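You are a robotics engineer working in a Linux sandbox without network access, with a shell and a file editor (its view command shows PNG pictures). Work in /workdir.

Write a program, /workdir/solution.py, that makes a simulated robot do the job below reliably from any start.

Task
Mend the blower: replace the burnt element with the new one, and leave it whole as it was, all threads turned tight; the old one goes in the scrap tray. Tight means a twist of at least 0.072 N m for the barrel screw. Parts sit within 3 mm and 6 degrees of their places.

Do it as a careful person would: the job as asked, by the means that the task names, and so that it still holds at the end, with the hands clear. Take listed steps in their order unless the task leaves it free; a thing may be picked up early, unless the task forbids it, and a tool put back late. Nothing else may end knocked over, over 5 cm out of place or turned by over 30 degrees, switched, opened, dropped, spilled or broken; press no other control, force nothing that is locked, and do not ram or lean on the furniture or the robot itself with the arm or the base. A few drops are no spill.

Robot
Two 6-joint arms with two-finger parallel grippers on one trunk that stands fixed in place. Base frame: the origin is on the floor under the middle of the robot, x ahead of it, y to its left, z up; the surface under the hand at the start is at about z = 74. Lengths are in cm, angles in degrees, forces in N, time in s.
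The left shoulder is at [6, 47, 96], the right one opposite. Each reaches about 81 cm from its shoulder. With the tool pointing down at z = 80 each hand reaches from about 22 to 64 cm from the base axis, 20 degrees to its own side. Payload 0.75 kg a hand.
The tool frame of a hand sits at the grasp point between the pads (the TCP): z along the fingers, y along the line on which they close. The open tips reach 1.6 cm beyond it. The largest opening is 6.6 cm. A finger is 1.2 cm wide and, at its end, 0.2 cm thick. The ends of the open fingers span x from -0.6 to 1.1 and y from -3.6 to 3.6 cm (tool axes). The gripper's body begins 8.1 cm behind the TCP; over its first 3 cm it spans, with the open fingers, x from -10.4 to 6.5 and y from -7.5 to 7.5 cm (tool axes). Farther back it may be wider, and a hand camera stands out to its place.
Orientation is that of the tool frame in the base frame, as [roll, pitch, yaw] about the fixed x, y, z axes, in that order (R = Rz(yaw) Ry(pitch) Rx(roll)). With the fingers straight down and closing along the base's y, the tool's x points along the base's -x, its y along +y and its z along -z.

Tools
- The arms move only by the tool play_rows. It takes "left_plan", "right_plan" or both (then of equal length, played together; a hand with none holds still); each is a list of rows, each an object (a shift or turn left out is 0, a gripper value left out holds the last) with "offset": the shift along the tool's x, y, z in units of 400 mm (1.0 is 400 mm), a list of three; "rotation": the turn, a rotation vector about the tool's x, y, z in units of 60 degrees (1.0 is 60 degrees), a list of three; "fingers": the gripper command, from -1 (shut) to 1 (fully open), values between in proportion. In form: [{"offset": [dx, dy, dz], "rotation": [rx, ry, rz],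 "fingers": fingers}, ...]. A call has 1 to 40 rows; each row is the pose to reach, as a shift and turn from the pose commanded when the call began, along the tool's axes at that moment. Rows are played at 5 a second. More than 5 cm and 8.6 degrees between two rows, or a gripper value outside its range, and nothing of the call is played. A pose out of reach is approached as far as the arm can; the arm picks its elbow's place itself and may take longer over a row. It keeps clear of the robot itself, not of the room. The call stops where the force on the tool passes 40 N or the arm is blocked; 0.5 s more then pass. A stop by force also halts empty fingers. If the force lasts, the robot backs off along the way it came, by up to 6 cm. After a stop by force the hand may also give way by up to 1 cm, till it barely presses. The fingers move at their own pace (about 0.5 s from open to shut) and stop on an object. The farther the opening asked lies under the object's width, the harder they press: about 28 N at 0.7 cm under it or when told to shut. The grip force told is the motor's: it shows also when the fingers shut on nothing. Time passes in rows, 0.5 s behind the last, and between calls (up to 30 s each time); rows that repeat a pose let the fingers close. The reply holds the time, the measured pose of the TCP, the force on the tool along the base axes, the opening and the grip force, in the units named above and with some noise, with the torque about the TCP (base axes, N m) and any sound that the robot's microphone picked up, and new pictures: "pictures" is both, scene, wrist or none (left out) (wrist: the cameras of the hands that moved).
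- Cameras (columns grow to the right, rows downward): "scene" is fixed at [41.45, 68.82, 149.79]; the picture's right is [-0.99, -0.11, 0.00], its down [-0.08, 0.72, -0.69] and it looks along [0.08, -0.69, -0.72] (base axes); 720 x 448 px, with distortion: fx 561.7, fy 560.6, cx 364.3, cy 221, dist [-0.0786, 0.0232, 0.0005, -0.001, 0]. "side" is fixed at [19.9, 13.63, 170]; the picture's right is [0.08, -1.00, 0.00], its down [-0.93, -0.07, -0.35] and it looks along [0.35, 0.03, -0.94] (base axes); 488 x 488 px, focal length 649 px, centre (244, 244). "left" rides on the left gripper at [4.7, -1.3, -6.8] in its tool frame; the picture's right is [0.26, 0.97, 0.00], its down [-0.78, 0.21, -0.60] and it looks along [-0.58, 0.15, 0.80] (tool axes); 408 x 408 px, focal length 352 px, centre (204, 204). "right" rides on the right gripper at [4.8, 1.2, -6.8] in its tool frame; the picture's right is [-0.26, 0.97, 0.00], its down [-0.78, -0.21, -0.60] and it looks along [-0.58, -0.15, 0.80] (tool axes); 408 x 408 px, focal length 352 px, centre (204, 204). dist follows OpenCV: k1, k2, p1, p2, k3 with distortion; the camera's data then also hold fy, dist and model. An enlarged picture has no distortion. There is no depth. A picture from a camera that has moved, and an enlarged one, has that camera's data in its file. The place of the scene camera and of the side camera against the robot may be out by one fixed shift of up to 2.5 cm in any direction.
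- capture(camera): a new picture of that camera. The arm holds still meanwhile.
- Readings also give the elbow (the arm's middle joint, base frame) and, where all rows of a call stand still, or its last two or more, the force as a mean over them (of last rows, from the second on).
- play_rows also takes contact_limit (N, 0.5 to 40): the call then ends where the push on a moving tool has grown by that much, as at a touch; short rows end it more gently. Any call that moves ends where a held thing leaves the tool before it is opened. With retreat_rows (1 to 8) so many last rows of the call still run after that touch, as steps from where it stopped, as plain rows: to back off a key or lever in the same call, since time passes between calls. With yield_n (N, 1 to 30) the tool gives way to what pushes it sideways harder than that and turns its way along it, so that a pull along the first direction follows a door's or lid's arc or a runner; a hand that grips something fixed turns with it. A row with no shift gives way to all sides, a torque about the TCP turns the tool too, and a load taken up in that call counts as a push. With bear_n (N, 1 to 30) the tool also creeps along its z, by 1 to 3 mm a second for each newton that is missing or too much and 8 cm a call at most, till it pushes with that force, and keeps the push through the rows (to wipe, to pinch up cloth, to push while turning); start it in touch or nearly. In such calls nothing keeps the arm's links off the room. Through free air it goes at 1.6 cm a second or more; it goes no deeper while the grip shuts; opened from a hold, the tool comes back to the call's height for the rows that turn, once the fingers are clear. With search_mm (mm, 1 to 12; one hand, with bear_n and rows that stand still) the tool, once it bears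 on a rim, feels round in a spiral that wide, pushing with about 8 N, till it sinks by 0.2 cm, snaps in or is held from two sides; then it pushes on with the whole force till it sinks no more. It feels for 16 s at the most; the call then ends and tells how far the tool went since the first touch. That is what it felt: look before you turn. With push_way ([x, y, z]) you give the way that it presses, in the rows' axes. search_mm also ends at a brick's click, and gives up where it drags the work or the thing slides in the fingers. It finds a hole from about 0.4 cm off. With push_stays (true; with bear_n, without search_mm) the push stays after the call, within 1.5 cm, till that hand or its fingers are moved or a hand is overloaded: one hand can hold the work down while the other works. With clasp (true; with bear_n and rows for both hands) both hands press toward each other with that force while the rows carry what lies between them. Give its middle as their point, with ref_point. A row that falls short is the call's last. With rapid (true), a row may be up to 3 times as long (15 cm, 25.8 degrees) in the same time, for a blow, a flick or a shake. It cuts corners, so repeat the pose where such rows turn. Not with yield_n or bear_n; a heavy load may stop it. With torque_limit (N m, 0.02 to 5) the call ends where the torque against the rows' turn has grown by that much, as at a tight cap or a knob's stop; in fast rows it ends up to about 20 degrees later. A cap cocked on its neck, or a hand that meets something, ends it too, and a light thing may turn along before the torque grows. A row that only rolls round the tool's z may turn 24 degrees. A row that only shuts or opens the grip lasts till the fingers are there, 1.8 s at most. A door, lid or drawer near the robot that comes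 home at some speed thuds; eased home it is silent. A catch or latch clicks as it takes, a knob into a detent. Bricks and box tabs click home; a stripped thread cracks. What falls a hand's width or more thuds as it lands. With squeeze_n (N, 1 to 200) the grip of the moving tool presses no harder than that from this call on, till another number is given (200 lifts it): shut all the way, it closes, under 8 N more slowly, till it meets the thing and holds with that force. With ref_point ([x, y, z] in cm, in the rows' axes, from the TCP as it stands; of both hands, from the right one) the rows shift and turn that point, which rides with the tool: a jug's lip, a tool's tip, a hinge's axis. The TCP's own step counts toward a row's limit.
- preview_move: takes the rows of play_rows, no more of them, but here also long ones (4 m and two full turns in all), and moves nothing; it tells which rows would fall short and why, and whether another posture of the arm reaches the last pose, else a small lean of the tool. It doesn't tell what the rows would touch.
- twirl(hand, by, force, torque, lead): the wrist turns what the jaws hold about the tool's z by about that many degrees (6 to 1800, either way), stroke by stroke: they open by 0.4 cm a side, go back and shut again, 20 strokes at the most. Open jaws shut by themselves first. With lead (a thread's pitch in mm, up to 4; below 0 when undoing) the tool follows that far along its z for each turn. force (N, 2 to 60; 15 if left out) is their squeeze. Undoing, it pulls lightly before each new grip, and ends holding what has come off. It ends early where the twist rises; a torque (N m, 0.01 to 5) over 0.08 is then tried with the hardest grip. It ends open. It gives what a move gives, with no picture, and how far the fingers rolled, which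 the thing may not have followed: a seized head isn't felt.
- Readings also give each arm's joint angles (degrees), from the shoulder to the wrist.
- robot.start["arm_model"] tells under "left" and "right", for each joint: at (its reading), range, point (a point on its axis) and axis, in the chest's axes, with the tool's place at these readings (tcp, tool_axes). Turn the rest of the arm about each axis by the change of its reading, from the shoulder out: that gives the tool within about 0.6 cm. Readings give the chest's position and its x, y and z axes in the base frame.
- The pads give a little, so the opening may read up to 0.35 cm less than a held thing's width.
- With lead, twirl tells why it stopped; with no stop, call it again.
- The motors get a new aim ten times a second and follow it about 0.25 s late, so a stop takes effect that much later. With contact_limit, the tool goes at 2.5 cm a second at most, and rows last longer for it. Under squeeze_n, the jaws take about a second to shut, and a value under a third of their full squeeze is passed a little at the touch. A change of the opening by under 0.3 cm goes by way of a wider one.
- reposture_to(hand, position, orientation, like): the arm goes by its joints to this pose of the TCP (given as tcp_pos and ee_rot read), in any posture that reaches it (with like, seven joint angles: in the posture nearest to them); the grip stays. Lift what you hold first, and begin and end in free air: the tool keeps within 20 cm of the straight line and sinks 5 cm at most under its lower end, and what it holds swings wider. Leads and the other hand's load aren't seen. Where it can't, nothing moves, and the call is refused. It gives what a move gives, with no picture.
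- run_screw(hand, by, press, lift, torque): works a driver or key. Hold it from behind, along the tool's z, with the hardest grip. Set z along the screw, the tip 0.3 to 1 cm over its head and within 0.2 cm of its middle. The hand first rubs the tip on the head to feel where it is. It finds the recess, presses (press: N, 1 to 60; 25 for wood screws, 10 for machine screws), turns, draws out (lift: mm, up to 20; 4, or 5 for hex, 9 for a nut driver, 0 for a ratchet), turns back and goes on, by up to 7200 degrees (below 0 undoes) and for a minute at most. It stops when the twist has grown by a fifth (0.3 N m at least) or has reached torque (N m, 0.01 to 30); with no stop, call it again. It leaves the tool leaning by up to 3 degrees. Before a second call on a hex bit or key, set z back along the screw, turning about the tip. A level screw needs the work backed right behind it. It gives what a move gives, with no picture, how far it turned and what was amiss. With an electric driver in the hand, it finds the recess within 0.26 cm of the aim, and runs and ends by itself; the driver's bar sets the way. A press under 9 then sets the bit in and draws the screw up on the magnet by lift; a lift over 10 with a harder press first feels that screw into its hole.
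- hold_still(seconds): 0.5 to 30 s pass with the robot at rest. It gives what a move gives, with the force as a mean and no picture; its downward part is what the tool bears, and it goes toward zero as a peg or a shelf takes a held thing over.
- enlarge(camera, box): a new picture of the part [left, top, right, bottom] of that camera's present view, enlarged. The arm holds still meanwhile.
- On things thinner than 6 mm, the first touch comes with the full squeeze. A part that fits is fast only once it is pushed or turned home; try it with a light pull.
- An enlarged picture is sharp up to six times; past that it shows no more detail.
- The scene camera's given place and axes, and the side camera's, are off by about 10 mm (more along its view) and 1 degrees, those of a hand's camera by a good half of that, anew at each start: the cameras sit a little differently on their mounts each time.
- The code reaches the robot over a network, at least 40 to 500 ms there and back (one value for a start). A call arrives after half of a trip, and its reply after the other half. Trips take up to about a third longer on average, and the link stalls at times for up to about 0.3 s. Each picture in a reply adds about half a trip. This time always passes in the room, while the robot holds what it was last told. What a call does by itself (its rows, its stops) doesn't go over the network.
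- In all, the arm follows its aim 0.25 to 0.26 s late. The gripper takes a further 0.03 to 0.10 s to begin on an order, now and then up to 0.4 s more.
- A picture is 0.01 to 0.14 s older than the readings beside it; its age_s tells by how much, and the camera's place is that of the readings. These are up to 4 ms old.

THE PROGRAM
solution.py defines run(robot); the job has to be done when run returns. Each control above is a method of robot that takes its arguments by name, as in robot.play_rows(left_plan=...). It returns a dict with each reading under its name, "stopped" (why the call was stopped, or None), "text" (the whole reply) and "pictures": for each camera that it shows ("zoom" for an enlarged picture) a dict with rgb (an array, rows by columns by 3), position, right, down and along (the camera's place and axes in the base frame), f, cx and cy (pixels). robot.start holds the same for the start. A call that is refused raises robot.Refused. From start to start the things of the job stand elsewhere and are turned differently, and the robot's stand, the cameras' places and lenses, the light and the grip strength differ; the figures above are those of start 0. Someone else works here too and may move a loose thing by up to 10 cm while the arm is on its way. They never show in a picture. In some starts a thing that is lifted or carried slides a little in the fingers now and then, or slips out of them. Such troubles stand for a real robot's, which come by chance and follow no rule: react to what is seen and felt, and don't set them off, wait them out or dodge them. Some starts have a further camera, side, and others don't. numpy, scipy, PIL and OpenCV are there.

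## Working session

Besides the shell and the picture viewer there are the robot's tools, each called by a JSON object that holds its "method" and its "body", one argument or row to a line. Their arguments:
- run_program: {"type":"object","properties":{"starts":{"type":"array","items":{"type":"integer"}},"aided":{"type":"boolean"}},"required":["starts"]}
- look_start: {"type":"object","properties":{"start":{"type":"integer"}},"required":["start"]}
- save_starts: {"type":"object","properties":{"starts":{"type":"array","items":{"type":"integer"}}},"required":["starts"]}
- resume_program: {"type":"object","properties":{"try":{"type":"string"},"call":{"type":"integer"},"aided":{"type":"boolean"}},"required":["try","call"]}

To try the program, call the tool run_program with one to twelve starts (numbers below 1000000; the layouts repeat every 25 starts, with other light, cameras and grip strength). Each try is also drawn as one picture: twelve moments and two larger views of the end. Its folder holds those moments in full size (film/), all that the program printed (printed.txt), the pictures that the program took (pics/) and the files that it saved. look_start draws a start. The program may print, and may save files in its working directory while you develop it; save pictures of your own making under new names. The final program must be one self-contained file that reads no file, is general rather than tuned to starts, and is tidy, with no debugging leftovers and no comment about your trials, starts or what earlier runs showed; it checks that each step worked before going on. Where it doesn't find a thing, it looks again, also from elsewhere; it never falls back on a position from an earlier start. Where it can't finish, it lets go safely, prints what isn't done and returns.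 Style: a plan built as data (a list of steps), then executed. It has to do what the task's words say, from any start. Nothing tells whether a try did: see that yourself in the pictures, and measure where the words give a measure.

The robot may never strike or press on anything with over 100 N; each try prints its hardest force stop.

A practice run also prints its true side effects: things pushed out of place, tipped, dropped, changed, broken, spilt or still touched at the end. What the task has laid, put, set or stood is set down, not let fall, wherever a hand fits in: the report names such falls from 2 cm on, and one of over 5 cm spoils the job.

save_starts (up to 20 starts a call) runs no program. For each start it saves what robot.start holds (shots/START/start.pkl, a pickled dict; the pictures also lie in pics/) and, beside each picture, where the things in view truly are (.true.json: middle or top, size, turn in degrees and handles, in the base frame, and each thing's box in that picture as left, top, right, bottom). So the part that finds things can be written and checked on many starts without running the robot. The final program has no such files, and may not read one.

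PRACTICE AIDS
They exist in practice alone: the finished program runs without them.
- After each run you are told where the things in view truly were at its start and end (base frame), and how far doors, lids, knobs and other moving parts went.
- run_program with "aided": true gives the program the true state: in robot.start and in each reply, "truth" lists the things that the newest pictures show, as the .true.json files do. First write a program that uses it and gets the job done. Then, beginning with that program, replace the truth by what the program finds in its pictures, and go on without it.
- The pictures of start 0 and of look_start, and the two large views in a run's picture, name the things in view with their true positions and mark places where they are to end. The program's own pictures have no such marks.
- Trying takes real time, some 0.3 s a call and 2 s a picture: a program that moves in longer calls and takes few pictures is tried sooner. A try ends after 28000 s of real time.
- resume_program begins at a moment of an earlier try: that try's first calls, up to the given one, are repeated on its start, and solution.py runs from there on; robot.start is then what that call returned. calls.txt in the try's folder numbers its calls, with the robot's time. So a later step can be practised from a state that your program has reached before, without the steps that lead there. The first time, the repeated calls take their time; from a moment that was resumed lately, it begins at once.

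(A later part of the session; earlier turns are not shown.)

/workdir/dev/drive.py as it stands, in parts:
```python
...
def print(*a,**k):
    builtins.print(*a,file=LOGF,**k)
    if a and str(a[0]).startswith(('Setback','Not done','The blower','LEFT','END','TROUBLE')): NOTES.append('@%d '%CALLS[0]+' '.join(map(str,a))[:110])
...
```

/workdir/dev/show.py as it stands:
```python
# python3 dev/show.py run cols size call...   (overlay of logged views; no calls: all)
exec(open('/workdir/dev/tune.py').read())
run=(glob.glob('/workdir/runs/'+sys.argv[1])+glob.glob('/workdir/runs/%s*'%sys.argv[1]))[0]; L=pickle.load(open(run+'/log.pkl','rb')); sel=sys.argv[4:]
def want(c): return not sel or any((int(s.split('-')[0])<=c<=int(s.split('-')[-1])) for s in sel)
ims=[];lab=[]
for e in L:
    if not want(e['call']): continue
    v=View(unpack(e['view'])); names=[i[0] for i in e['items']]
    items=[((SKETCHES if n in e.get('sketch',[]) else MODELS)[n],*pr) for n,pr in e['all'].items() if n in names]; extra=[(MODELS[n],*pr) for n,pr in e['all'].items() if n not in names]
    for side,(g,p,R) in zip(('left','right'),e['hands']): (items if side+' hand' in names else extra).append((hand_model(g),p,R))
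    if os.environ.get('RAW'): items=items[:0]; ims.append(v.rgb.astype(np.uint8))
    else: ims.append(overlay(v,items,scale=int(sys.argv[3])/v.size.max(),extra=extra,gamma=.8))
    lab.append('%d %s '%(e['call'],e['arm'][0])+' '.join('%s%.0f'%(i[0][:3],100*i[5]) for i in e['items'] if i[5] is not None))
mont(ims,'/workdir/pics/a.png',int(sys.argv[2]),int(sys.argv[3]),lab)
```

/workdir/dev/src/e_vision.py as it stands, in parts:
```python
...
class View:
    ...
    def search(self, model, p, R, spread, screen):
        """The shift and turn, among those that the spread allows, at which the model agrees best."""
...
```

```bash
cd /workdir; cat > dev/lg.sh <<'E'
# lg.sh RUN FROMSTEP TOSTEP
awk -v a="^STEP $2 " -v b="^STEP $3 " '$0~a{f=1} $0~b{f=0} f' /workdir/runs/$1/log.txt | sed 's/\[array.*)\]//; s/fit //; s/new element/ne/g; s/  */ /g; s/\[ /[/g' | cut -c1-${4:-170}
E
echo 77; sh dev/lg.sh 075_start77 17 18; echo 82; sh dev/lg.sh 075_start82 17 18;  sh dev/lg.sh 075_start82 19 20 200| head -24
```

```text
77
STEP 17 put_on barrel call 904 t 1428.7 real 1869
 > 904 pick_standing barrel
 shut 915 left barrel gap [3.23] h 6.11 off [-0.01 0.04 0. ] axis [0. 0. -1.]
 ! call 918 stopped in row 2 (left hand): the held thing left the tool; the commanded pose is now the 
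 at put_on:187 > start_on:120 > steer:115 > travel:45 > sweep:159 > follow:132 > play:39 > play:121 > send:100 call 918
Setback in 'put on barrel': the left arm stopped in row 2 (left hand): the held thing left the tool; the commanded pose is now the measured one
STEP - recover call 918 t 1458.0 real 1901
 > 922 check_blower
STEP 17 put_on barrel call 924 t 1468.3 real 1909
 > 924 locate barrel
 > 924 check_blower
 > 927 seek barrel
 > 931 pick_standing barrel
 shut 942 left barrel gap [3.23] h 6.23 off [-0.01 -0.02 -0. ] axis [0. -0. -1.]
 gauge 949 barrel [0.09 -0.01 9.75] [0.15 -1.3 -0.46] blo100 boa100 sle100 bar99 F [18.3, -10.7, 4.3]
 gauge 954 barrel [0.04 0.01 8.37] [-0.1 -0.04 0.08] blo100 boa95 sle100 bar99 F [-3.5, 1.4, -4.7]
 gauge 959 barrel [0.03 0.01 7.24] [-0.06 0.05 -0.08] blo100 boa94 sle100 bar99 F [-5.5, 2.9, 0.1]
 gauge 963 barrel [-0.01 0.02 6.29] [0.04 0.32 -0.1 ] blo100 boa100 sle100 bar99 F [-2.2, 1.5, 1.3]
 > 963 seat_barrel barrel
 gauge 966 barrel [-0.1 -0.04 1.48] [-0.37 1.96 -0.16] blo99 boa100 sle74 bar97 F [2.9, -1.8, 3.0]
 gauge 972 barrel [-0.01 -0.07 0.06] [-0.09 0.21 -0.13] blo95 boa100 sle97 bar98 F [-5.8, 3.7, 4.8]
 heads 972 [0.54, 0.86] [([50.6, 15.8, 84.9], 109.0, 0), ([50.6, 22.0, 84.9], -170.0, 0)]
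 gauge 976 barrel [-0.02 -0.07 1.51] [-0.65 0.23 -0.56] blo100 boa96 sle92 bar99 F [0.2, 0.8, -6.8]
 gauge 986 barrel [-0.06 0.01 0.08] [0.1 1.1 0.01] blo97 boa100 sle84 bar99 F [-1.2, 1.6, 9.1]
 heads 986 [0.89, 0.22] [([50.9, 15.7, 85.0], 105.0, 28), ([50.7, 22.0, 84.9], -168.0, 0)]
 gauge 990 barrel [-0.01 -0.02 1.5 ] [-0.53 0.42 -0.59] blo100 boa95 sle96 bar99 F [3.8, -3.3, -6.4]
 gauge 997 barrel [-0.03 0.02 0.07] [0.13 0.73 -0.72] blo96 boa100 sle100 bar99 F [-4.8, 3.2, 10.7]
 heads 997 [0.73, 0.72] [([50.7, 15.8, 84.9], 118.0, 0), ([50.7, 22.0, 84.9], -161.0, 0)]
 = 999 blower err[0.3 0.39 -0.06] tilt 0.3/0 yaw 0/-90.0; barrel err[0.32 0.36 -0.03] tilt 0.3/0 yaw -0/90.0
82
STEP 17 put_on barrel call 818 t 1149.9 real 1581
 > 818 pick_standing barrel
 shut 832 left barrel gap [3.24] h 6.31 off [0.02 0.01 -0. ] axis [-0. -0. -1.]
 gauge 839 barrel [0.04 -0.06 9.53] [-0.1 1.16 0.29] blo100 boa91 sle100 bar93 F [12.5, -13.3, 1.9]
 gauge 842 barrel [-0.03 -0.04 8.42] [-0.1 0.05 -0.08] blo100 boa100 sle100 bar95 F [12.2, -12.5, 1.5]
 gauge 845 barrel [0.04 -0.04 7.12] [0.03 0.01 -0.08] blo100 boa100 sle100 bar99 F [-1.3, 0.7, 1.3]
 gauge 851 barrel [-0.09 0.04 6.17] [0.23 0.05 -0.12] blo100 boa0 sle100 bar99 F [1.2, -1.4, 2.5]
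 > 851 seat_barrel barrel
 gauge 854 barrel [-0.1 -0.14 1.26] [-0.16 0.06 0.53] blo100 boa0 sle100 bar98 F [0.8, -1.8, 2.4]
 gauge 867 barrel [0.03 0.01 -0.04] [0.09 0.11 -0.17] blo100 boa0 sle55 bar95 F [-0.9, 1.8, 8.7]
 heads 867 [0.31, 0.22] [([40.6, 16.8, 85.1], -79.0, 27), ([40.4, 10.9, 85.1], 106.0, 30)]
 gauge 870 barrel [0.02 -0.06 1.26] [-0.01 -0.09 0.18] blo99 boa0 sle100 bar98 F [1.3, -1.2, -6.7]
 gauge 880 barrel [0. -0.02 -0. ] [0.12 0.31 -0.3 ] blo98 boa0 sle100 bar95 F [2.5, -3.4, 9.1]
 heads 880 [0.44, 0.87] [([40.6, 17.2, 85.1], -70.0, 28), ([40.6, 10.8, 84.9], 104.0, 0)]
 gauge 886 barrel [0.06 -0.03 1.36] [0.33 0.03 0.03] blo100 boa0 sle98 bar97 F [-3.3, 2.6, 1.5]
 gauge 893 barrel [0.02 0.01 -0. ] [0.04 -0.15 0.08] blo99 boa0 sle100 bar96 F [2.0, -1.7, 11.8]
 heads 893 [0.78, 0.35] [([40.6, 17.0, 84.9], -74.0, 0), ([40.7, 10.9, 84.9], 93.0, 22)]
 gauge 899 barrel [-0.02 -0.12 1.34] [-0.8 1.46 -0.25] blo100 boa0 sle98 bar98 F [-1.6, 0.0, 5.0]
 gauge 908 barrel [0.03 0.06 -0.03] [0.23 0.69 -0.13] blo98 boa0 sle77 bar98 F [-1.8, 1.1, 9.4]
 heads 908 [-0.12, 0.3] [([40.4, 17.0, 85.1], -75.0, 27), ([40.4, 10.8, 85.1], 107.0, 28)]
 gauge 911 barrel [0.04 0.03 1.16] [0.02 0.24 0.18] blo100 boa0 sle78 bar97 F [1.8, -1.2, -7.4]
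 gauge 924 barrel [0.01 0.03 -0.02] [0.09 0.33 -0.07] blo98 boa0 sle59 bar95 F [-6.5, 8.0, 5.2]
 heads 924 [0.59, 0.27] [([40.8, 16.9, 84.9], -91.0, 22), ([40.8, 10.7, 84.9], 111.0, 21)]
 gauge 929 barrel [0.09 -0.07 1.38] [-0.62 -0.09 -0.74] blo100 boa0 sle94 bar96 F [-5.7, 4.5, 0.4]
 gauge 937 barrel [-0.01 -0.04 -0. ] [0.12 0.72 -0.13] blo97 boa0 sle100 bar97 F [0.2, -1.4, 9.4]
 heads 937 [0.3, 0.25] [([40.7, 17.2, 85.1], -81.0, 26), ([40.4, 11.0, 85.1], 122.0, 40)]
 gauge 941 barrel [0.02 -0.1 1.4 ] [-0.76 0.08 -0.56] blo100 boa0 sle100 bar97 F [4.7, -4.3, -5.6]
 gauge 950 barrel [0.02 -0.06 -0.01] [0.05 0.64 -0.33] blo98 boa0 sle100 bar97 F [1.2, -1.6, 12.1]
 heads 950 [0.88, 0.82] [([40.6, 17.0, 84.9], -66.0, 0), ([40.4, 10.9, 85.0], 112.0, 43)]
 = 952 blower err[0.23 -0.18 0.4 ] tilt 0.1/0 yaw 0/-90.0; barrel err[0.2 -0.14 0.4 ] tilt 0.2/0 yaw 0/-90.0
STEP 19 tighten 1 call 1248 t 1687.0 real 2311
 sight 1251 [-0.06 -0.03 12.94] d [-0.01 -0.03 0.05] roll -99 gap 2.22 [0.98, 0.98]
TOUCH [0.01 -0.07 0.14] tip [-0.06 -0.03 13.08] d [-0. 0. 0.14]
at [0.2 -0.35 1.42] blo89 boa0 bar84 [84.4, 85.2]
at [0.13 0.17 0.45] blo89 boa0 bar84 [84.4, 85.1]
at [0.18 0.02 0.58] blo89 boa0 bar84 [84.4, 85.1]
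 stroke 1285 n 24 1 1 False M 0.05 q7 -136 pre [-0.11 -0.02 0.79] at [-0.11 0.05 0.77] blo95 boa0 bar89 [84.4, 85.0]
 sight 1293 [-0.12 -0.06 12.97] d [-0.07 -0.03 -0.08] roll -99 gap 2.22 [0.95, 0.95]
TOUCH [-0. 0.08 0.13] tip [-0.12 -0.06 13.11] d [-0. 0. 0.13]
 stroke 1312 n 8 1 1 False M -0.01 q7 -135 pre [-0.03 -0.05 0.03] at [-0. 0.02 0.03] blo86 boa0 bar85 [84.4, 85.0]
 sight 1319 [-0.03 -0.06 12.98] d [0.09 -0. -0.11] roll -99 gap 2.22 [0.97, 0.98]
TOUCH [0.08 -0.07 0.13] tip [-0.03 -0.06 13.11] d [-0. 0. 0.13]
at [0.15 -0.2 0.6 ] blo88 boa0 bar86 [84.4, 76.4]
at [-0.2 0.21 0.41] blo88 boa0 bar86 [84.4, 76.4]
 stroke 1348 n 19 1 1 False M -0.02 q7 -136 pre [0. -0.07 0.16] at [0.02 0. 0.15] blo88 boa0 bar96 [84.4, 76.4]
 sight 1355 [0.03 -0.07 12.99] d [0.06 -0. -0.11] roll -99 gap 2.22 [0.96, 1.0]
TOUCH [0.05 -0.16 0.09] tip [0.03 -0.07 13.08] d [-0. 0. 0.09]
 stroke 1376 n 11 1 1 False M -0.05 q7 -136 pre [0.03 -0.01 0.26] at [0.09 0.04 0.26] blo86 boa0 bar95 [84.4, 76.4]
 sight 1383 [0.02 -0.07 12.99] d [-0. -0. -0.08] roll -99 gap 2.22 [0.96, 0.95]
TOUCH [0.08 -0.06 0.11] tip [0.02 -0.07 13.1 ] d [-0. 0. 0.11]
 stroke 1400 n 7 1 1 False M 0.02 q7 -136 pre [0.13 0.05 0.34] at [0.19 0.12 0.35] blo92 boa0 bar98 [84.4, 76.4]
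 sight 1408 [-0.18 -0.06 12.98] d [-0.2 0. -0.11] roll -99 gap 2.22 [0.96, 0.97]
TOUCH [0.03 0.05 0.12] tip [-0.18 -0.06 13.1 ] d [-0. 0. 0.12]
 stroke 1429 n 10 1 1 False M -0.02 q7 -136 pre [-0.07 0.01 0.24] at [-0.04 0.07 0.26] blo88 boa0 bar97 [84.4, 76.4]
```

```bash
cd /workdir; grep -h "heads" runs/075_*/log.txt | sed 's/  */ /g' | cut -c1-170; for s in 75 77 81 82 84 85 86 87 95; do echo -n "$s: "; grep "^STEP" runs/075_start$s/log.txt | awk '{k=$2; for(i=1;i<=NF;i++) if($i=="call") c=$(i+1); if(p!="") n[p]+=c-pc; p=k; pc=c} END{for(i=7;i<23;i++) printf "%d:%d ",i,n[i]; print ""}'; done
```

```text
 heads 839 [0.66, 0.61] [([45.6, 27.0, 84.9], 96.0, 0), ([45.6, 20.8, 84.9], 115.0, 0)]
 heads 972 [0.54, 0.86] [([50.6, 15.8, 84.9], 109.0, 0), ([50.6, 22.0, 84.9], -170.0, 0)]
 heads 986 [0.89, 0.22] [([50.9, 15.7, 85.0], 105.0, 28), ([50.7, 22.0, 84.9], -168.0, 0)]
 heads 997 [0.73, 0.72] [([50.7, 15.8, 84.9], 118.0, 0), ([50.7, 22.0, 84.9], -161.0, 0)]
 heads 1266 [0.82, 0.2] [([40.7, 22.0, 84.9], -74.0, 0), ([40.9, 15.8, 84.9], 70.0, 22)]
 heads 1278 [0.65, 0.37] [([40.7, 22.0, 84.9], -75.0, 0), ([40.5, 15.7, 85.1], 90.0, 30)]
 heads 1291 [0.7, 0.33] [([40.7, 22.0, 84.9], -74.0, 0), ([40.9, 15.7, 85.0], 90.0, 30)]
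 heads 1306 [0.34, 0.72] [([40.9, 22.0, 85.0], -76.0, 28), ([40.7, 15.8, 84.9], 91.0, 0)]
 heads 1320 [0.71, 0.67] [([40.7, 22.0, 84.9], -78.0, 0), ([40.7, 15.8, 84.9], 88.0, 0)]
 heads 867 [0.31, 0.22] [([40.6, 16.8, 85.1], -79.0, 27), ([40.4, 10.9, 85.1], 106.0, 30)]
 heads 880 [0.44, 0.87] [([40.6, 17.2, 85.1], -70.0, 28), ([40.6, 10.8, 84.9], 104.0, 0)]
 heads 893 [0.78, 0.35] [([40.6, 17.0, 84.9], -74.0, 0), ([40.7, 10.9, 84.9], 93.0, 22)]
 heads 908 [-0.12, 0.3] [([40.4, 17.0, 85.1], -75.0, 27), ([40.4, 10.8, 85.1], 107.0, 28)]
 heads 924 [0.59, 0.27] [([40.8, 16.9, 84.9], -91.0, 22), ([40.8, 10.7, 84.9], 111.0, 21)]
 heads 937 [0.3, 0.25] [([40.7, 17.2, 85.1], -81.0, 26), ([40.4, 11.0, 85.1], 122.0, 40)]
 heads 950 [0.88, 0.82] [([40.6, 17.0, 84.9], -66.0, 0), ([40.4, 10.9, 85.0], 112.0, 43)]
 heads 815 [0.86, 0.26] [([45.6, 12.0, 84.9], 93.0, 0), ([45.4, 5.8, 85.1], 90.0, 31)]
 heads 829 [0.17, 0.87] [([45.5, 12.0, 84.9], 99.0, 16), ([45.6, 5.8, 84.9], 89.0, 0)]
 heads 846 [0.86, 0.78] [([45.6, 12.0, 84.9], 88.0, 0), ([45.6, 5.8, 84.9], 83.0, 0)]
 heads 735 [0.9, 0.59] [([40.6, 17.0, 84.9], -18.0, 0), ([40.6, 10.8, 84.9], 84.0, 0)]
 heads 1242 [0.28, 0.25] [([40.8, 16.8, 85.1], -168.0, 30), ([40.4, 10.8, 85.0], -83.0, 29)]
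 heads 1252 [-0.12, 0.27] [([40.5, 17.0, 85.1], -169.0, 27), ([40.5, 10.8, 85.1], -90.0, 32)]
 heads 1264 [0.79, 0.19] [([40.7, 17.0, 84.9], -153.0, 0), ([40.5, 10.7, 85.1], -90.0, 31)]
 heads 1276 [0.69, 0.67] [([40.7, 17.0, 84.9], -156.0, 0), ([40.7, 10.8, 84.9], -88.0, 0)]
 heads 861 [0.85, 0.3] [([40.6, 22.0, 84.9], 13.0, 0), ([40.6, 16.0, 85.1], 70.0, 29)]
 heads 871 [0.34, 0.36] [([40.7, 22.2, 85.1], 8.0, 30), ([40.7, 16.0, 85.1], 70.0, 30)]
 heads 880 [0.86, 0.82] [([40.6, 22.0, 84.9], 4.0, 0), ([40.6, 15.8, 84.9], 72.0, 0)]
 heads 1025 [0.74, 0.74] [([40.6, 17.0, 84.9], -89.0, 0), ([40.6, 10.8, 84.9], 88.0, 0)]
75: 7:25 8:30 9:223 10:155 11:39 12:25 13:27 14:55 15:119 16:54 17:39 18:165 19:111 20:32 21:43 22:41 
77: 7:26 8:34 9:228 10:169 11:49 12:31 13:28 14:65 15:164 16:49 17:89 18:516 19:177 20:0 21:0 22:0 
81: 7:30 8:28 9:193 10:203 11:41 12:28 13:25 14:57 15:496 16:49 17:106 18:175 19:141 20:33 21:49 22:34 
82: 7:34 8:29 9:236 10:132 11:40 12:28 13:27 14:65 15:130 16:44 17:134 18:296 19:507 20:0 21:0 22:0 
84: 7:27 8:27 9:184 10:163 11:35 12:35 13:28 14:63 15:110 16:45 17:79 18:308 19:153 20:34 21:61 22:31 
85: 7:30 8:26 9:164 10:130 11:34 12:26 13:29 14:51 15:114 16:41 17:45 18:153 19:127 20:36 21:46 22:33 
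86: 7:26 8:32 9:260 10:427 11:38 12:28 13:28 14:54 15:173 16:63 17:86 18:221 19:128 20:34 21:42 22:76 
87: 7:32 8:26 9:198 10:165 11:35 12:31 13:29 14:59 15:152 16:41 17:66 18:353 19:200 20:36 21:49 22:102 
95: 7:26 8:26 9:184 10:120 11:34 12:30 13:27 14:52 15:381 16:38 17:49 18:395 19:126 20:34 21:47 22:31 
```

```bash
cd /workdir; sh dev/lg.sh 075_start77 18 19 130 | sed 's/blo[0-9]* boa[0-9]* //; s/ M [-0-9.]* q7 [-0-9]*//; s/ tip .*//' | head -70; sh dev/lg.sh 075_start95 18 19 130 | sed 's/blo[0-9]* boa[0-9]* //; s/ M [-0-9.]* q7 [-0-9]*//; s/ tip .*//' | head -50
```

```text
STEP 18 tighten 0 call 999 t 1567.9 real 2069
 > 999 pick_lying driver
 shut 1018 right driver gap [2.59] h 10.87 off [-0. -0.03 0.63] axis [-1. 0. -0.]
 > 1020 hand_over driver
 shut 1042 left driver gap [2.24] h 13.03 off [0.05 0.04 -0. ] axis [-0. 0. -1.]
 sight 1051 [0.1 -0.02 13.13] d [0.09 -0.03 0.07] roll -78 gap 2.24 [0.94, 0.96]
TOUCH [0.22 -0.07 0.07]
at [-0.01 0.05 1.27] bar96 [84.9, 84.9]
at [0.12 -0.02 1.31] bar96 [84.9, 84.9]
at [0.07 -0.06 1.3 ] bar96 [84.9, 84.9]
 stroke 1088 n 26 0 1 False pre [0.07 0.06 1.27] at [0.04 0.1 1.25] bar90 [84.9, 84.8]
 sight 1096 [0.35 -0.05 13.28] d [0.25 -0.02 0.08] roll -79 gap 2.21 [0.92, 0.97]
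TOUCH [-0.18 -0.07 -0.06]
 stroke 1117 n 9 0 1 False pre [0.34 0.56 0.97] at [0.36 0.63 0.94] bar98 [84.9, 84.8]
 sight 1124 [0.31 -0.06 13.25] d [-0.04 -0.01 0.03] roll -79 gap 2.21 [0.94, 0.95]
TOUCH [-0.1 0.05 -0.04]
 stroke 1148 n 12 0 1 False pre [-0.02 0.07 1.12] sat [-0.01 0.11 1.08]
 stroke 1157 n 7 0 1 False pre [0.09 -0.03 0.87] at [0.09 0.02 0.83] bar98 [84.9, 84.7]
 sight 1164 [0.16 -0.06 13.21] d [-0.14 -0.03 -0.01] roll -79 gap 2.24 [0.76, 0.78, 0.99]
TOUCH [0.15 0.03 -0.01]
 stroke 1186 n 10 0 1 False pre [0.1 0.36 0.78] at [0.1 0.44 0.72] bar74 [84.9, 84.8]
 sight 1193 [0.92 -0.06 13.24] d [0.76 0. 0.04] roll -78 gap 2.24 [0.93, 0.99]
 > 1193 hand_over driver
 shut 1205 right driver gap [2.43] h 10.90 off [0. -0.03 0.34] axis [-1. -0. 0.]
 > 1210 hand_over driver
 shut 1228 left driver gap [2.27] h 12.91 off [-0.04 -0.01 -0. ] axis [0. 0. -1.]
 sight 1236 [-0.15 0.02 12.88] d [0.09 -0.03 0.01] roll -80 gap 2.27 [0.94, 1.0]
TOUCH [-0.02 0.09 0.24]
 stroke 1258 n 9 0 1 False pre [-0.23 -0.29 0.89] sat [-0.21 -0.24 0.83]
at [0.16 0.2 0.52] bar97 [84.9, 84.7]
at [0.19 -0.09 1.21] bar97 [84.9, 84.7]
 stroke 1279 n 19 0 1 False pre [0.26 0.92 0.17] at [0.33 1.03 0.12] bar84 [84.9, 84.7]
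 sight 1286 [-0.62 0.03 13.21] d [-0.67 0.05 0.09] roll -79 gap 2.24 [0.94, 0.99]
 > 1286 hand_over driver
 shut 1304 right driver gap [2.56] h 10.97 off [0. -0.02 0.42] axis [-1. -0. 0.]
 > 1309 hand_over driver
 shut 1326 left driver gap [2.24] h 13.01 off [-0.05 -0.07 -0. ] axis [0.01 0. -1. ]
 sight 1334 [-0.06 0.09 13.01] d [0.04 -0.03 -0.02] roll -79 gap 2.24 [0.96, 0.96]
TOUCH [0.14 -0.2 -0.12]
at [0.11 -0.05 1.14] bar88 [84.9, 84.7]
at [0.18 -0.22 1.14] bar88 [84.9, 84.7]
 stroke 1371 n 24 0 1 False pre [-0.04 -0.21 0.81] sat [-0.04 -0.15 0.84]
 stroke 1380 n 7 0 1 False pre [0. -0.16 0.74] sat [0.03 -0.1 0.74]
at [0.23 -0.03 1.01] bar88 [84.9, 84.6]
 stroke 1400 n 17 0 1 False pre [0.06 -0.07 0.7 ] sat [0.07 -0.04 0.71]
 stroke 1409 n 6 0 1 False pre [0.06 -0.04 0.62] sat [0.06 -0. 0.66]
at [0.05 -0.06 0.88] bar89 [84.9, 84.5]
at [0.08 -0.08 0.89] bar89 [84.9, 84.5]
at [0.07 -0.08 0.89] bar89 [84.9, 84.5]
 stroke 1433 n 21 0 1 False pre [-0.07 -0.02 0.83] at [-0.09 0.04 0.84] bar93 [84.9, 84.5]
 sight 1440 [-0.05 -0.01 13.16] d [0.02 -0.02 0.26] roll -78 gap 2.24 [0.92, 0.97]
TOUCH [0.05 -0.15 -0.02]
 stroke 1460 n 10 0 1 False pre [0.01 -0.05 0.79] sat [0.04 -0. 0.8 ]
 ! call 1471 stopped in row 12 (left hand): the torque grew by the amount asked; the commanded pose is 
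 ! call 1472 stopped in row 5 (left hand): the torque grew by the amount asked; the commanded pose is n
 stroke 1472 n 9 0 1 True pre [-0.03 -0.05 0.54] at [-0.05 0.03 0.54] bar97 [84.4]
 sight 1478 [-0.06 0. 13.21] d [0.02 0.02 0.07] roll -79 gap 2.24 [0.94, 0.95]
TOUCH [-0.05 0.02 -0.02]
 stroke 1502 n 11 0 1 False pre [-0.03 -0.02 0.62] sat [-0.01 0.04 0.64]
 ! call 1511 stopped in row 6 (left hand): the torque grew by the amount asked; the commanded pose is n
 ! call 1512 stopped in row 4 (left hand): the torque grew by the amount asked; the commanded pose is n
 stroke 1512 n 8 0 1 True pre [0.1 0.02 0.48] sat [0.05 0.03 0.48]
STEP 18 tighten 0 call 1027 t 1277.7 real 1898
 > 1027 pick_lying driver
 shut 1042 right driver gap [2.59] h 10.90 off [0. -0.01 0.51] axis [-1. -0. 0.]
 > 1044 hand_over driver
 shut 1065 left driver gap [2.23] h 12.95 off [-0.06 -0.01 0. ] axis [-0. -0. -1.]
 sight 1073 [-0.07 0.09 13.02] d [0.1 -0.02 0.05] roll -100 gap 2.23 [0.91, 0.98]
TOUCH [0.09 -0.15 -0.03]
 stroke 1092 n 9 0 1 False pre [-0.07 -0.3 0.9 ] at [0. -0.2 0.86] bar99 [84.8]
 sight 1099 [-0.07 -0.1 13.01] d [-0.01 -0.19 0.03] roll -100 gap 2.23 [0.86, 0.98]
TOUCH [0.15 -0.17 -0.04]
 stroke 1118 n 9 0 1 False pre [0.03 0.02 0.85] sat [0.08 0.1 0.82]
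at [0.26 -0.21 1.38] bar99 [84.8]
at [0.03 0.22 0.33] bar99 [84.8]
at [0.06 -0.08 1.08] bar99 [84.8]
 stroke 1146 n 26 0 1 False pre [0.81 0.78 0.25] at [0.93 0.87 0.21] bar62 [84.8]
 sight 1153 [-0.62 -0.02 13.21] d [-0.47 0.06 0.26] roll -100 gap 2.23 [0.95, 0.97]
 > 1153 hand_over driver
 shut 1170 right driver gap [2.56] h 11.06 off [0. 0.02 0.36] axis [-1. 0. 0.01]
 > 1176 hand_over driver
 shut 1189 left driver gap [2.23] h 12.96 off [-0. 0. -0.] axis [-0. -0. -1.]
 sight 1197 [-0.45 -0.03 13.22] d [-0.36 -0.06 0.2 ] roll -100 gap 2.23 [0.94, 0.95]
 > 1197 hand_over driver
 shut 1213 right driver gap [2.56] h 11.08 off [0. 0.03 0.38] axis [-1. 0. 0.]
 > 1219 hand_over driver
 shut 1232 left driver gap [2.27] h 12.91 off [0.02 0.01 0. ] axis [0. -0. -1.]
 sight 1240 [-0.08 0.03 13.01] d [0.07 -0.03 0.06] roll -97 gap 2.23 [0.91, 0.98]
TOUCH [0.29 -0.23 -0.11]
at [0.15 -0.28 1.15] bar90 [84.8]
 stroke 1261 n 12 0 1 False pre [0.06 -0.19 0.84] sat [0.12 -0.11 0.81]
 stroke 1271 n 8 0 1 False pre [-0.09 -0.19 0.78] sat [-0.02 -0.1 0.78]
at [0.01 -0.18 0.96] bar94 [84.6]
at [0.11 -0.06 1.24] bar94 [84.6]
at [0.25 -0.18 1.23] bar94 [84.6]
 stroke 1294 n 21 0 1 False pre [0.63 0.58 0.25] at [0.73 0.69 0.25] bar84 [84.6]
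 sight 1302 [-0.65 -0.06 13.22] d [-0.51 -0.03 0.33] roll -99 gap 2.23 [0.93, 1.0]
 > 1302 hand_over driver
 shut 1318 right driver gap [2.56] h 11.00 off [0. -0.02 0.33] axis [-1. -0. 0.]
 > 1324 hand_over driver
 shut 1337 left driver gap [2.23] h 12.95 off [-0.03 -0.03 -0. ] axis [0.01 0. -1. ]
 sight 1345 [-0.31 -0.03 13.22] d [-0.21 -0.06 0.18] roll -100 gap 2.23 [0.92, 0.97]
TOUCH [0.07 -0.05 0.01]
 stroke 1364 n 9 0 1 False pre [-0.42 -0.22 0.67] at [-0.36 -0.11 0.65] bar97 [84.6]
 sight 1372 [-0.07 -0.03 13.28] d [0.24 -0. 0.07] roll -100 gap 2.23 [0.93, 0.95]
TOUCH [-0.17 -0.21 -0.05]
 stroke 1389 n 8 0 1 False pre [-0.04 -0.07 0.63] sat [0.06 0.02 0.63]
 stroke 1398 n 7 0 1 False pre [-0.04 -0.07 0.58] sat [0.05 0.03 0.55]
 stroke 1408 n 8 0 1 False pre [-0.1 -0.09 0.47] sat [-0.02 0. 0.47]
 ! call 1418 stopped in row 5 (left hand): the torque grew by the amount asked; the commanded pose is n
 ! call 1419 stopped in row 4 (left hand): the torque grew by the amount asked; the commanded pose is n
 stroke 1419 n 9 0 1 True pre [0.13 -0.07 0.48] sat [0.05 -0. 0.5 ]
```

```bash
cd /workdir; cat dev/t_strokes.py; python3 dev/t_strokes.py runs/075_* 2>&1 | tail -20;  python3 dev/t_strokes.py runs/069_* 2>&1 | tail -20; ls dev/*.py | tr '\n' ' '
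```

```text
exec(open('/workdir/dev/S.py').read())
import re
ch=Chain(START,'left'); rows=[]
for run in sys.argv[1:]:
    d='/workdir/runs/'+run; L=pickle.load(open(d+'/log.pkl','rb')); P=[p for p in pickle.load(open(d+'/plays.pkl','rb')) if p[1]=='left']
    lv={}
    for l in open(d+'/log.txt'):
        m=re.search(r'stroke (\d+) n (\d+) (\d) (-?1) (\w+).* pre \[(.*?)\].* at \[(.*?)\]',l)
        if not m: continue
        c,n,s,way=map(int,m.groups()[:4]); at=np.array(m.group(7).split(),float); sat='sat' in l
        e=[e for e in L if c-n<e['call']<c]
        if not e: continue
        e=e[-1]; pl=[p for p in P if e['call']<p[0]<=c]
        (pb,Rb),(pd,Rd),(g,ph,Rh)=e['all']['blower'],e['all']['driver'],e['hands'][0]
        tip=Rh.T@(pd-ph); p0,R0=ch.forward(pl[0][2]); M=Rb.T@Rh@R0.T
        f=lambda q:Rb.T@(pd-pb)+M@((lambda p,R:p+R@tip)(*ch.forward(q))-p0-R0@tip)-SCREW_HOLES[s]
        a,b,cc=f(pl[-2][2]),f(pl[-2][8]),f(pl[-1][8])
        print(run[-2:],c,s,way,'sat ' if sat else 'MISS','tip',tip[:2],'settled',a,'near',b,'press',cc,'r %.2f'%norm(cc[:2]),'dz %.2f'%(cc[2]-lv.get(s,.56)),'end',at)
        rows.append((sat,norm(cc[:2]),cc[2]-lv.get(s,.56),norm(tip[:2]),way,norm(b[:2])))
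        if sat: lv[s]=at[2]
np.save('/tmp/strokes.npy',np.array(rows,float))
Traceback (most recent call last):
  File "/workdir/dev/t_strokes.py", line 5, in <module>
    d='/workdir/runs/'+run; L=pickle.load(open(d+'/log.pkl','rb')); P=[p for p in pickle.load(open(d+'/plays.pkl','rb')) if p[1]=='left']
                                          ~~~~^^^^^^^^^^^^^^^^^^^
FileNotFoundError: [Errno 2] No such file or directory: '/workdir/runs/runs/075_start75/log.pkl'
Traceback (most recent call last):
  File "/workdir/dev/t_strokes.py", line 5, in <module>
    d='/workdir/runs/'+run; L=pickle.load(open(d+'/log.pkl','rb')); P=[p for p in pickle.load(open(d+'/plays.pkl','rb')) if p[1]=='left']
                                          ~~~~^^^^^^^^^^^^^^^^^^^
FileNotFoundError: [Errno 2] No such file or directory: '/workdir/runs/runs/069_start51/log.pkl'
dev/S.py dev/dbg.py dev/drive.py dev/ed.py dev/exp.py dev/exp_fingers.py dev/fails.py dev/fake.py dev/fit1.py dev/fric.py dev/kin0.py dev/lib0.py dev/lint.py dev/m1.py dev/mont.py dev/play.py dev/pm.py dev/q1.py dev/q2.py dev/q3.py dev/rect.py dev/refit.py dev/sfm.py dev/show.py dev/t2.py dev/t_78.py dev/t_drv.py dev/t_drv2.py dev/t_drv3.py dev/t_el.py dev/t_find.py dev/t_fing.py dev/t_fric.py dev/t_fric2.py dev/t_fric3.py dev/t_fric4.py dev/t_fric5.py dev/t_fric6.py dev/t_fric7.py dev/t_fric8.py dev/t_hand.py dev/t_heads.py dev/t_heads2.py dev/t_holes.py dev/t_inner.py dev/t_inner2.py dev/t_ne.py dev/t_outer.py dev/t_outer2.py dev/t_plays.py dev/t_plays2.py dev/t_q.py dev/t_screws.py dev/t_seek.py dev/t_strokes.py dev/tips.py dev/tune.py dev/x_barrel.py dev/x_fric.py dev/x_fric2.py 
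```

```bash
cd /workdir; cat > dev/t_st2.py <<'E'
import re,sys,glob,numpy as np,collections
for batch in sys.argv[1:]:
    C=collections.Counter(); calls=collections.Counter()
    for f in sorted(glob.glob('/workdir/runs/%s_*/log.txt'%batch)):
        retries=0; fresh=False
        for l in open(f):
            if l.startswith('TOUCH'): fresh=True
            if l.startswith('at ['): retries+=1
            m=re.search(r'stroke (\d+) n (\d+) (\d) (-?1) (\w+).* pre \[(.*?)\].* at \[(.*?)\]',l)
            if m:
                at=np.array(m.group(7).split(),float); kind='sat' if ' sat ' in l else 'centred' if np.hypot(*at[:2])<.35 else 'off'
                C[m.group(4),'fresh' if fresh else 'later',min(retries,3),kind]+=1; retries=0; fresh=False
    print(batch)
    for way in ('-1','1'):
        for fr in ('fresh','later'):
            print('  ',way,fr,[(r,[C[way,fr,r,k] for k in ('sat','centred','off')]) for r in range(4)])
E
python3 dev/t_st2.py 069 075; cat dev/x_barrel.py
```

```text
069
   -1 fresh [(0, [36, 5, 15]), (1, [0, 0, 0]), (2, [0, 0, 0]), (3, [0, 0, 0])]
   -1 later [(0, [133, 14, 4]), (1, [0, 0, 0]), (2, [0, 0, 0]), (3, [0, 0, 0])]
   1 fresh [(0, [27, 68, 47]), (1, [0, 0, 0]), (2, [0, 0, 0]), (3, [0, 0, 0])]
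   1 later [(0, [71, 11, 6]), (1, [0, 0, 0]), (2, [0, 0, 0]), (3, [0, 0, 0])]
075
   -1 fresh [(0, [25, 1, 3]), (1, [4, 0, 2]), (2, [0, 0, 1]), (3, [3, 0, 3])]
   -1 later [(0, [194, 3, 0]), (1, [8, 0, 1]), (2, [1, 0, 0]), (3, [2, 3, 1])]
   1 fresh [(0, [17, 16, 8]), (1, [7, 3, 0]), (2, [2, 1, 1]), (3, [2, 4, 0])]
   1 later [(0, [104, 2, 0]), (1, [8, 0, 3]), (2, [1, 0, 1]), (3, [5, 1, 4])]
def experiment(job):
    w=job.world; L=job.left; b=w['barrel']
    job.stand_by(job.right)
    job.grip_from_above(b,lambda _: job.shows_on_top())
    def rep(tag):
        job.gauge(b); print('  ##',tag,SCREWS,[(t['centre'],t['yaw'],t['tilt']) for k,t in TRUTH.items() if k=='steel barrel'])
    rep('gripped')
    for dx,dy,yaw in CFG['trials']:
        R=turn(Z*yaw); off=vec(dx,dy,0); print('TRIAL',dx,dy,yaw)
        job.steer(b,UPRIGHT,1.2,Arm.go,within=.1,step=.7)
        job.steer(b,R,1.0,Arm.settle,off,within=.05); rep('above')
        job.steer(b,R,0.45,Arm.nudge,off); rep('half')
        if CFG.get('wiggle'):
            for a in CFG['wiggle']: L.roll(a)
            rep('wiggled')
        for h in (0,-.3): job.steer(b,R,h,Arm.nudge,off,free=False)
        rep('down')
```

```bash
cd /workdir; grep -l "held thing left\|left the jaws\|does not show in the jaws\|thud" runs/*/log.txt | tr '\n' ' '; echo; grep -n "held thing left\|left the jaws\|does not show in the jaws\|thud" runs/06[0-9]*/log.txt runs/07*/log.txt | grep -v "Setback.*held thing" | cut -c1-170; for r in runs/06[0-9]*/ runs/075*/; do if [ -f $r/log.txt ]; then echo -n "$(basename $r):$(grep -c '^STEP' $r/log.txt) "; fi; done
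```

```text
runs/069_start53/log.txt runs/069_start70/log.txt runs/075_start77/log.txt runs/075_start86/log.txt 
runs/069_start53/log.txt:191:      ~ call 1423 ['heard: thud, thud, thud']
runs/069_start53/log.txt:193:      ~ call 1424 ['heard: thud']
runs/069_start70/log.txt:90:Setback in 'put on new element': the new element does not show in the jaws
runs/069_start70/log.txt:206:      ~ call 1467 ['heard: thud']
runs/075_start77/log.txt:97:Setback in 'put on new element': the new element does not show in the jaws
runs/075_start77/log.txt:143:      ! call 918 stopped in row 2 (left hand): the held thing left the tool; the commanded pose is now the 
runs/075_start86/log.txt:206:      ! call 1297 stopped in row 8 (right hand): the held thing left the tool; the commanded pose is now the
069_start51:26 069_start52:30 069_start53:44 069_start54:32 069_start58:24 069_start63:24 069_start67:24 069_start70:46 069_start71:30 075_start75:24 075_start77:27 075_start78:30 075_start79:30 075_start80:30 075_start81:30 075_start82:28 075_start84:24 075_start85:24 075_start86:38 075_start87:30 075_start95:28 
```

```bash
cd /workdir; sh dev/lg.sh 075_start86 18 19 150 | head -24;  sh dev/lg.sh 075_start86 22 23 150 | grep -v gauge | head -50; python3 dev/show.py 075_start77 6 300 685-750
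```

```text
STEP 18 tighten 0 call 1278 t 1806.9 real 2416
 > 1278 pick_lying driver
 shut 1292 right driver gap [2.55] h 10.88 off [-0. -0.03 0.54] axis [-1. 0. -0.]
 > 1294 hand_over driver
 ! call 1297 stopped in row 8 (right hand): the held thing left the tool; the commanded pose is now the
 at tighten:309 > drive:276 > bring_bit:230 > fetch:354 > hand_over:306 > offer:269 > travel:45 > sweep:159 > follow:132 > play:39 > play:121 > send:1
Setback in 'tighten 0': the right arm stopped in row 8 (right hand): the held thing left the tool; the commanded pose is now the measured one
STEP - recover call 1297 t 1841.7 real 2445
 > 1301 check_blower
STEP 18 tighten 0 call 1303 t 1853.5 real 2452
 > 1303 locate driver
 > 1303 seek driver
 > 1308 pick_lying driver
 shut 1318 right driver gap [2.58] h 10.90 off [0. -0.01 0.46] axis [-1. 0. 0.]
 > 1320 hand_over driver
 shut 1337 left driver gap [2.22] h 12.83 off [0.04 0.04 -0. ] axis [0. -0. -1.]
 sight 1345 [0.08 -0.01 12.95] d [0.02 -0.02 0.03] roll -101 gap 2.22 [0.94, 1.0]
TOUCH [0.04 0.14 0.11] tip [0.08 -0.01 13.06] d [-0. 0. 0.11]
at [0.08 -0.05 1.31] blo97 boa0 bar99 [84.9]
at [0.08 -0.1 1.3 ] blo97 boa0 bar99 [84.9]
at [0.15 -0.13 1.31] blo97 boa0 bar99 [84.9]
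 stroke 1383 n 29 0 1 False M -0.04 q7 -135 pre [0.18 -0.12 1.25] at [0.22 -0.04 1.23] blo90 boa0 bar92 [84.8]
 sight 1390 [-0.33 -0.08 13.12] d [-0.41 -0.07 0.06] roll -100 gap 2.22 [0.94, 0.98]
TOUCH [0.05 -0.04 -0.04] tip [-0.33 -0.08 13.08] d [0. -0. -0.04]
STEP 22 put_on nozzle call 1709 t 2422.7 real 3121
 > 1709 pick_standing nozzle
 at put_on:182 > fetch:350 > pick_standing:109 > grip_from_above:104 > close_in:53 > <lambda>:109 > check_on:186 > lose:172 call 1713
Setback in 'put on nozzle': the nozzle is not where it was
STEP - recover call 1713 t 2429.6 real 3126
 > 1717 check_blower
STEP 22 put_on nozzle call 1719 t 2441.1 real 3133
 > 1719 locate nozzle
 > 1719 check_blower
 > 1722 seek nozzle
 > 1726 pick_standing nozzle
 at put_on:182 > fetch:350 > pick_standing:109 > grip_from_above:104 > close_in:53 > <lambda>:109 > check_on:186 > lose:172 call 1729
Setback in 'put on nozzle': the nozzle is not where it was
STEP - recover call 1729 t 2455.7 real 3146
 > 1733 check_blower
STEP 22 put_on nozzle call 1735 t 2467.2 real 3153
 > 1735 locate nozzle
 > 1735 check_blower
 > 1738 seek nozzle
 > 1742 pick_standing nozzle
 at put_on:182 > fetch:350 > pick_standing:109 > grip_from_above:104 > close_in:53 > <lambda>:109 > check_on:186 > lose:172 call 1745
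Setback in 'put on nozzle': the nozzle is not where it was
STEP - recover call 1745 t 2481.8 real 3164
 > 1749 check_blower
STEP 22 put_on nozzle call 1751 t 2492.6 real 3170
 > 1751 locate nozzle
 > 1751 check_blower
 > 1754 seek nozzle
 > 1758 pick_standing nozzle
 at put_on:182 > fetch:350 > pick_standing:109 > grip_from_above:104 > close_in:53 > <lambda>:109 > check_on:186 > lose:172 call 1761
Setback in 'put on nozzle': the nozzle is not where it was
STEP - recover call 1761 t 2507.1 real 3181
 > 1765 check_blower
STEP 22 put_on nozzle call 1767 t 2518.4 real 3187
 > 1767 locate nozzle
 > 1767 check_blower
 > 1770 seek nozzle
 > 1774 pick_standing nozzle
 shut 1786 left nozzle gap [3.09] h 2.58 off [0. -0.02 0. ] axis [0.01 -0. -1. ]
 ~ call 1803 ['heard: snap']
 > 1807 is_fast
 = 1809 blower err[0.11 -0.09 -0.03] tilt 0.1/0 yaw -0/-90.0; nozzle err[0.1 -0.06 -0.03] tilt 0.2/0 yaw -0/-89.0
```

View /workdir/pics/a.png

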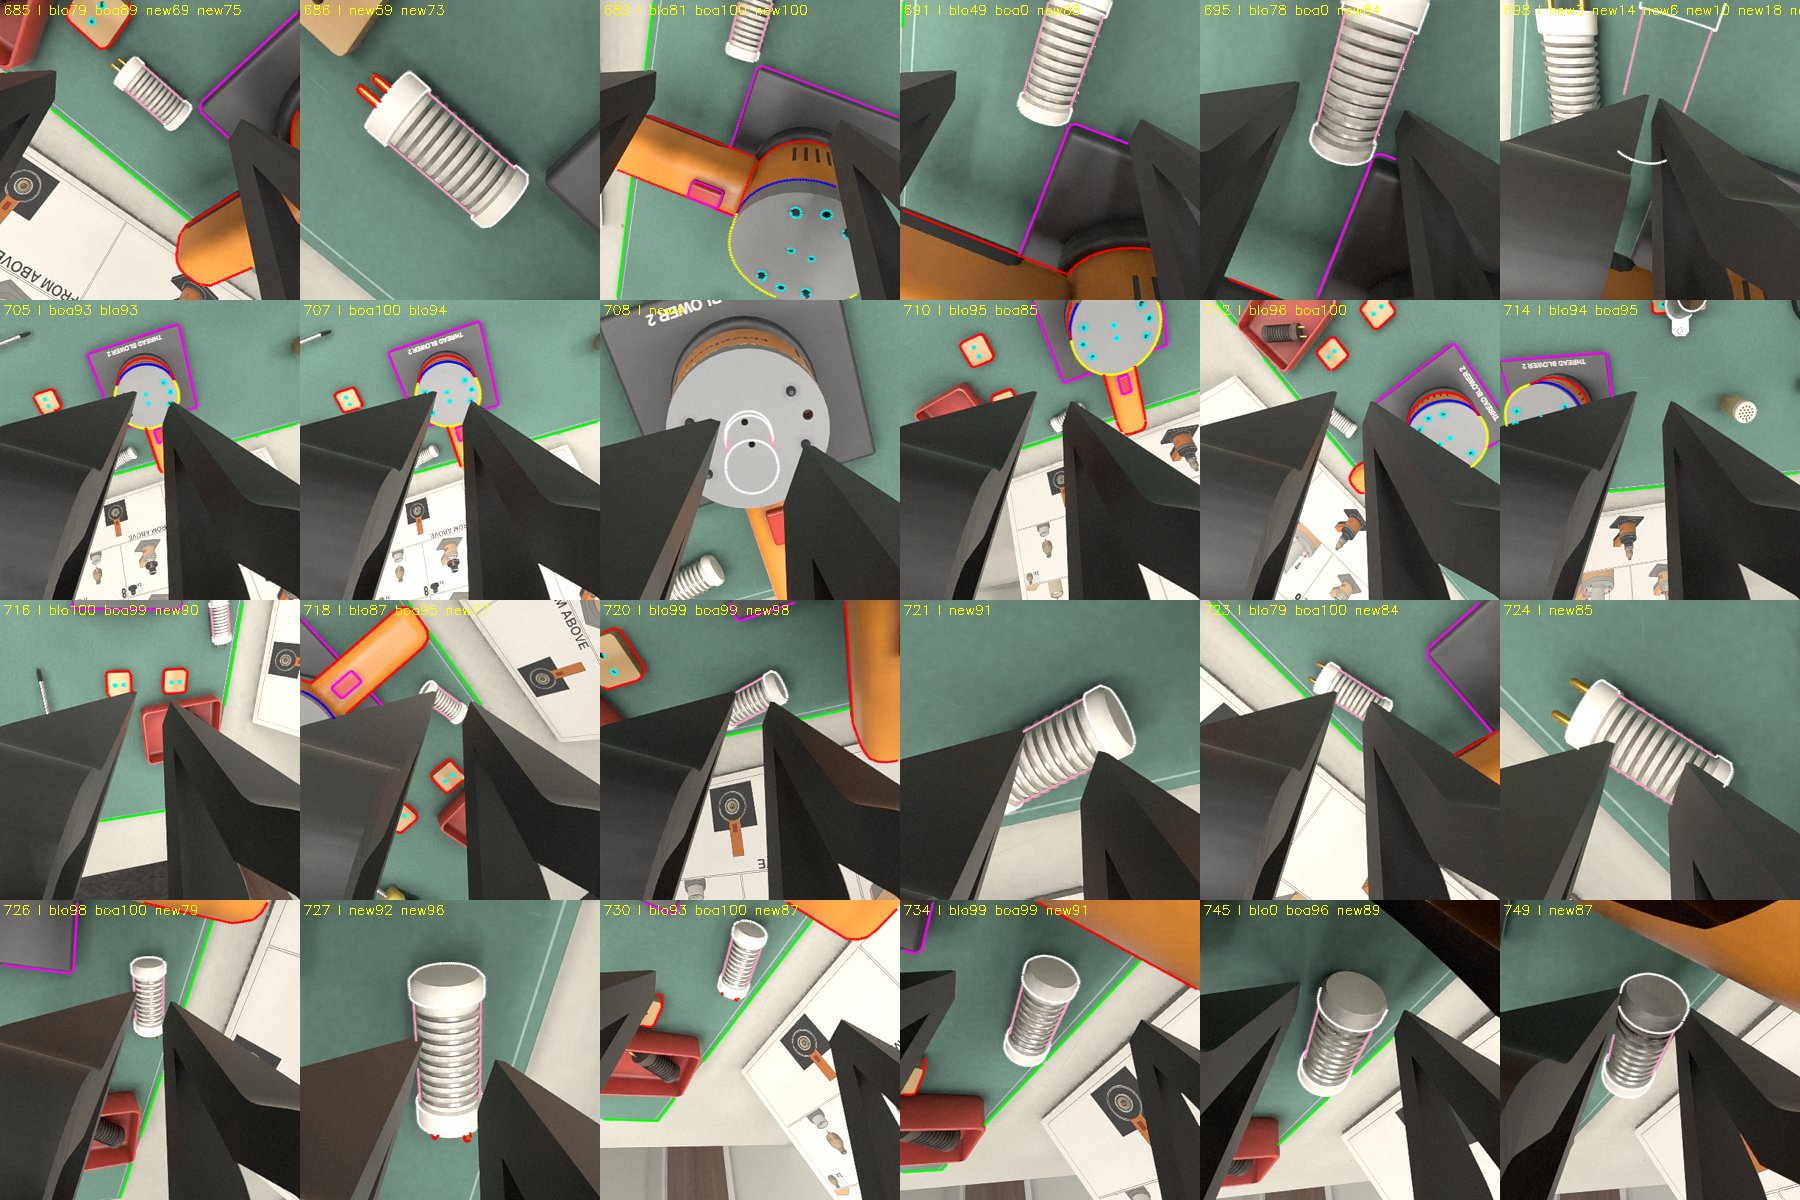

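```bash
cd /workdir; python3 dev/show.py 075_start86 6 300 1709-1713 1723-1729 1739-1745 1755-1761 1771-1786; cp pics/a.png pics/b.png; python3 dev/show.py 075_start87 6 300 1520-1590; python3 -c "
import cv2,numpy as np
a=cv2.imread('/workdir/pics/b.png');b=cv2.imread('/workdir/pics/a.png');print(a.shape,b.shape)"
```

```text
(900, 1800, 3) (1500, 1800, 3)
```

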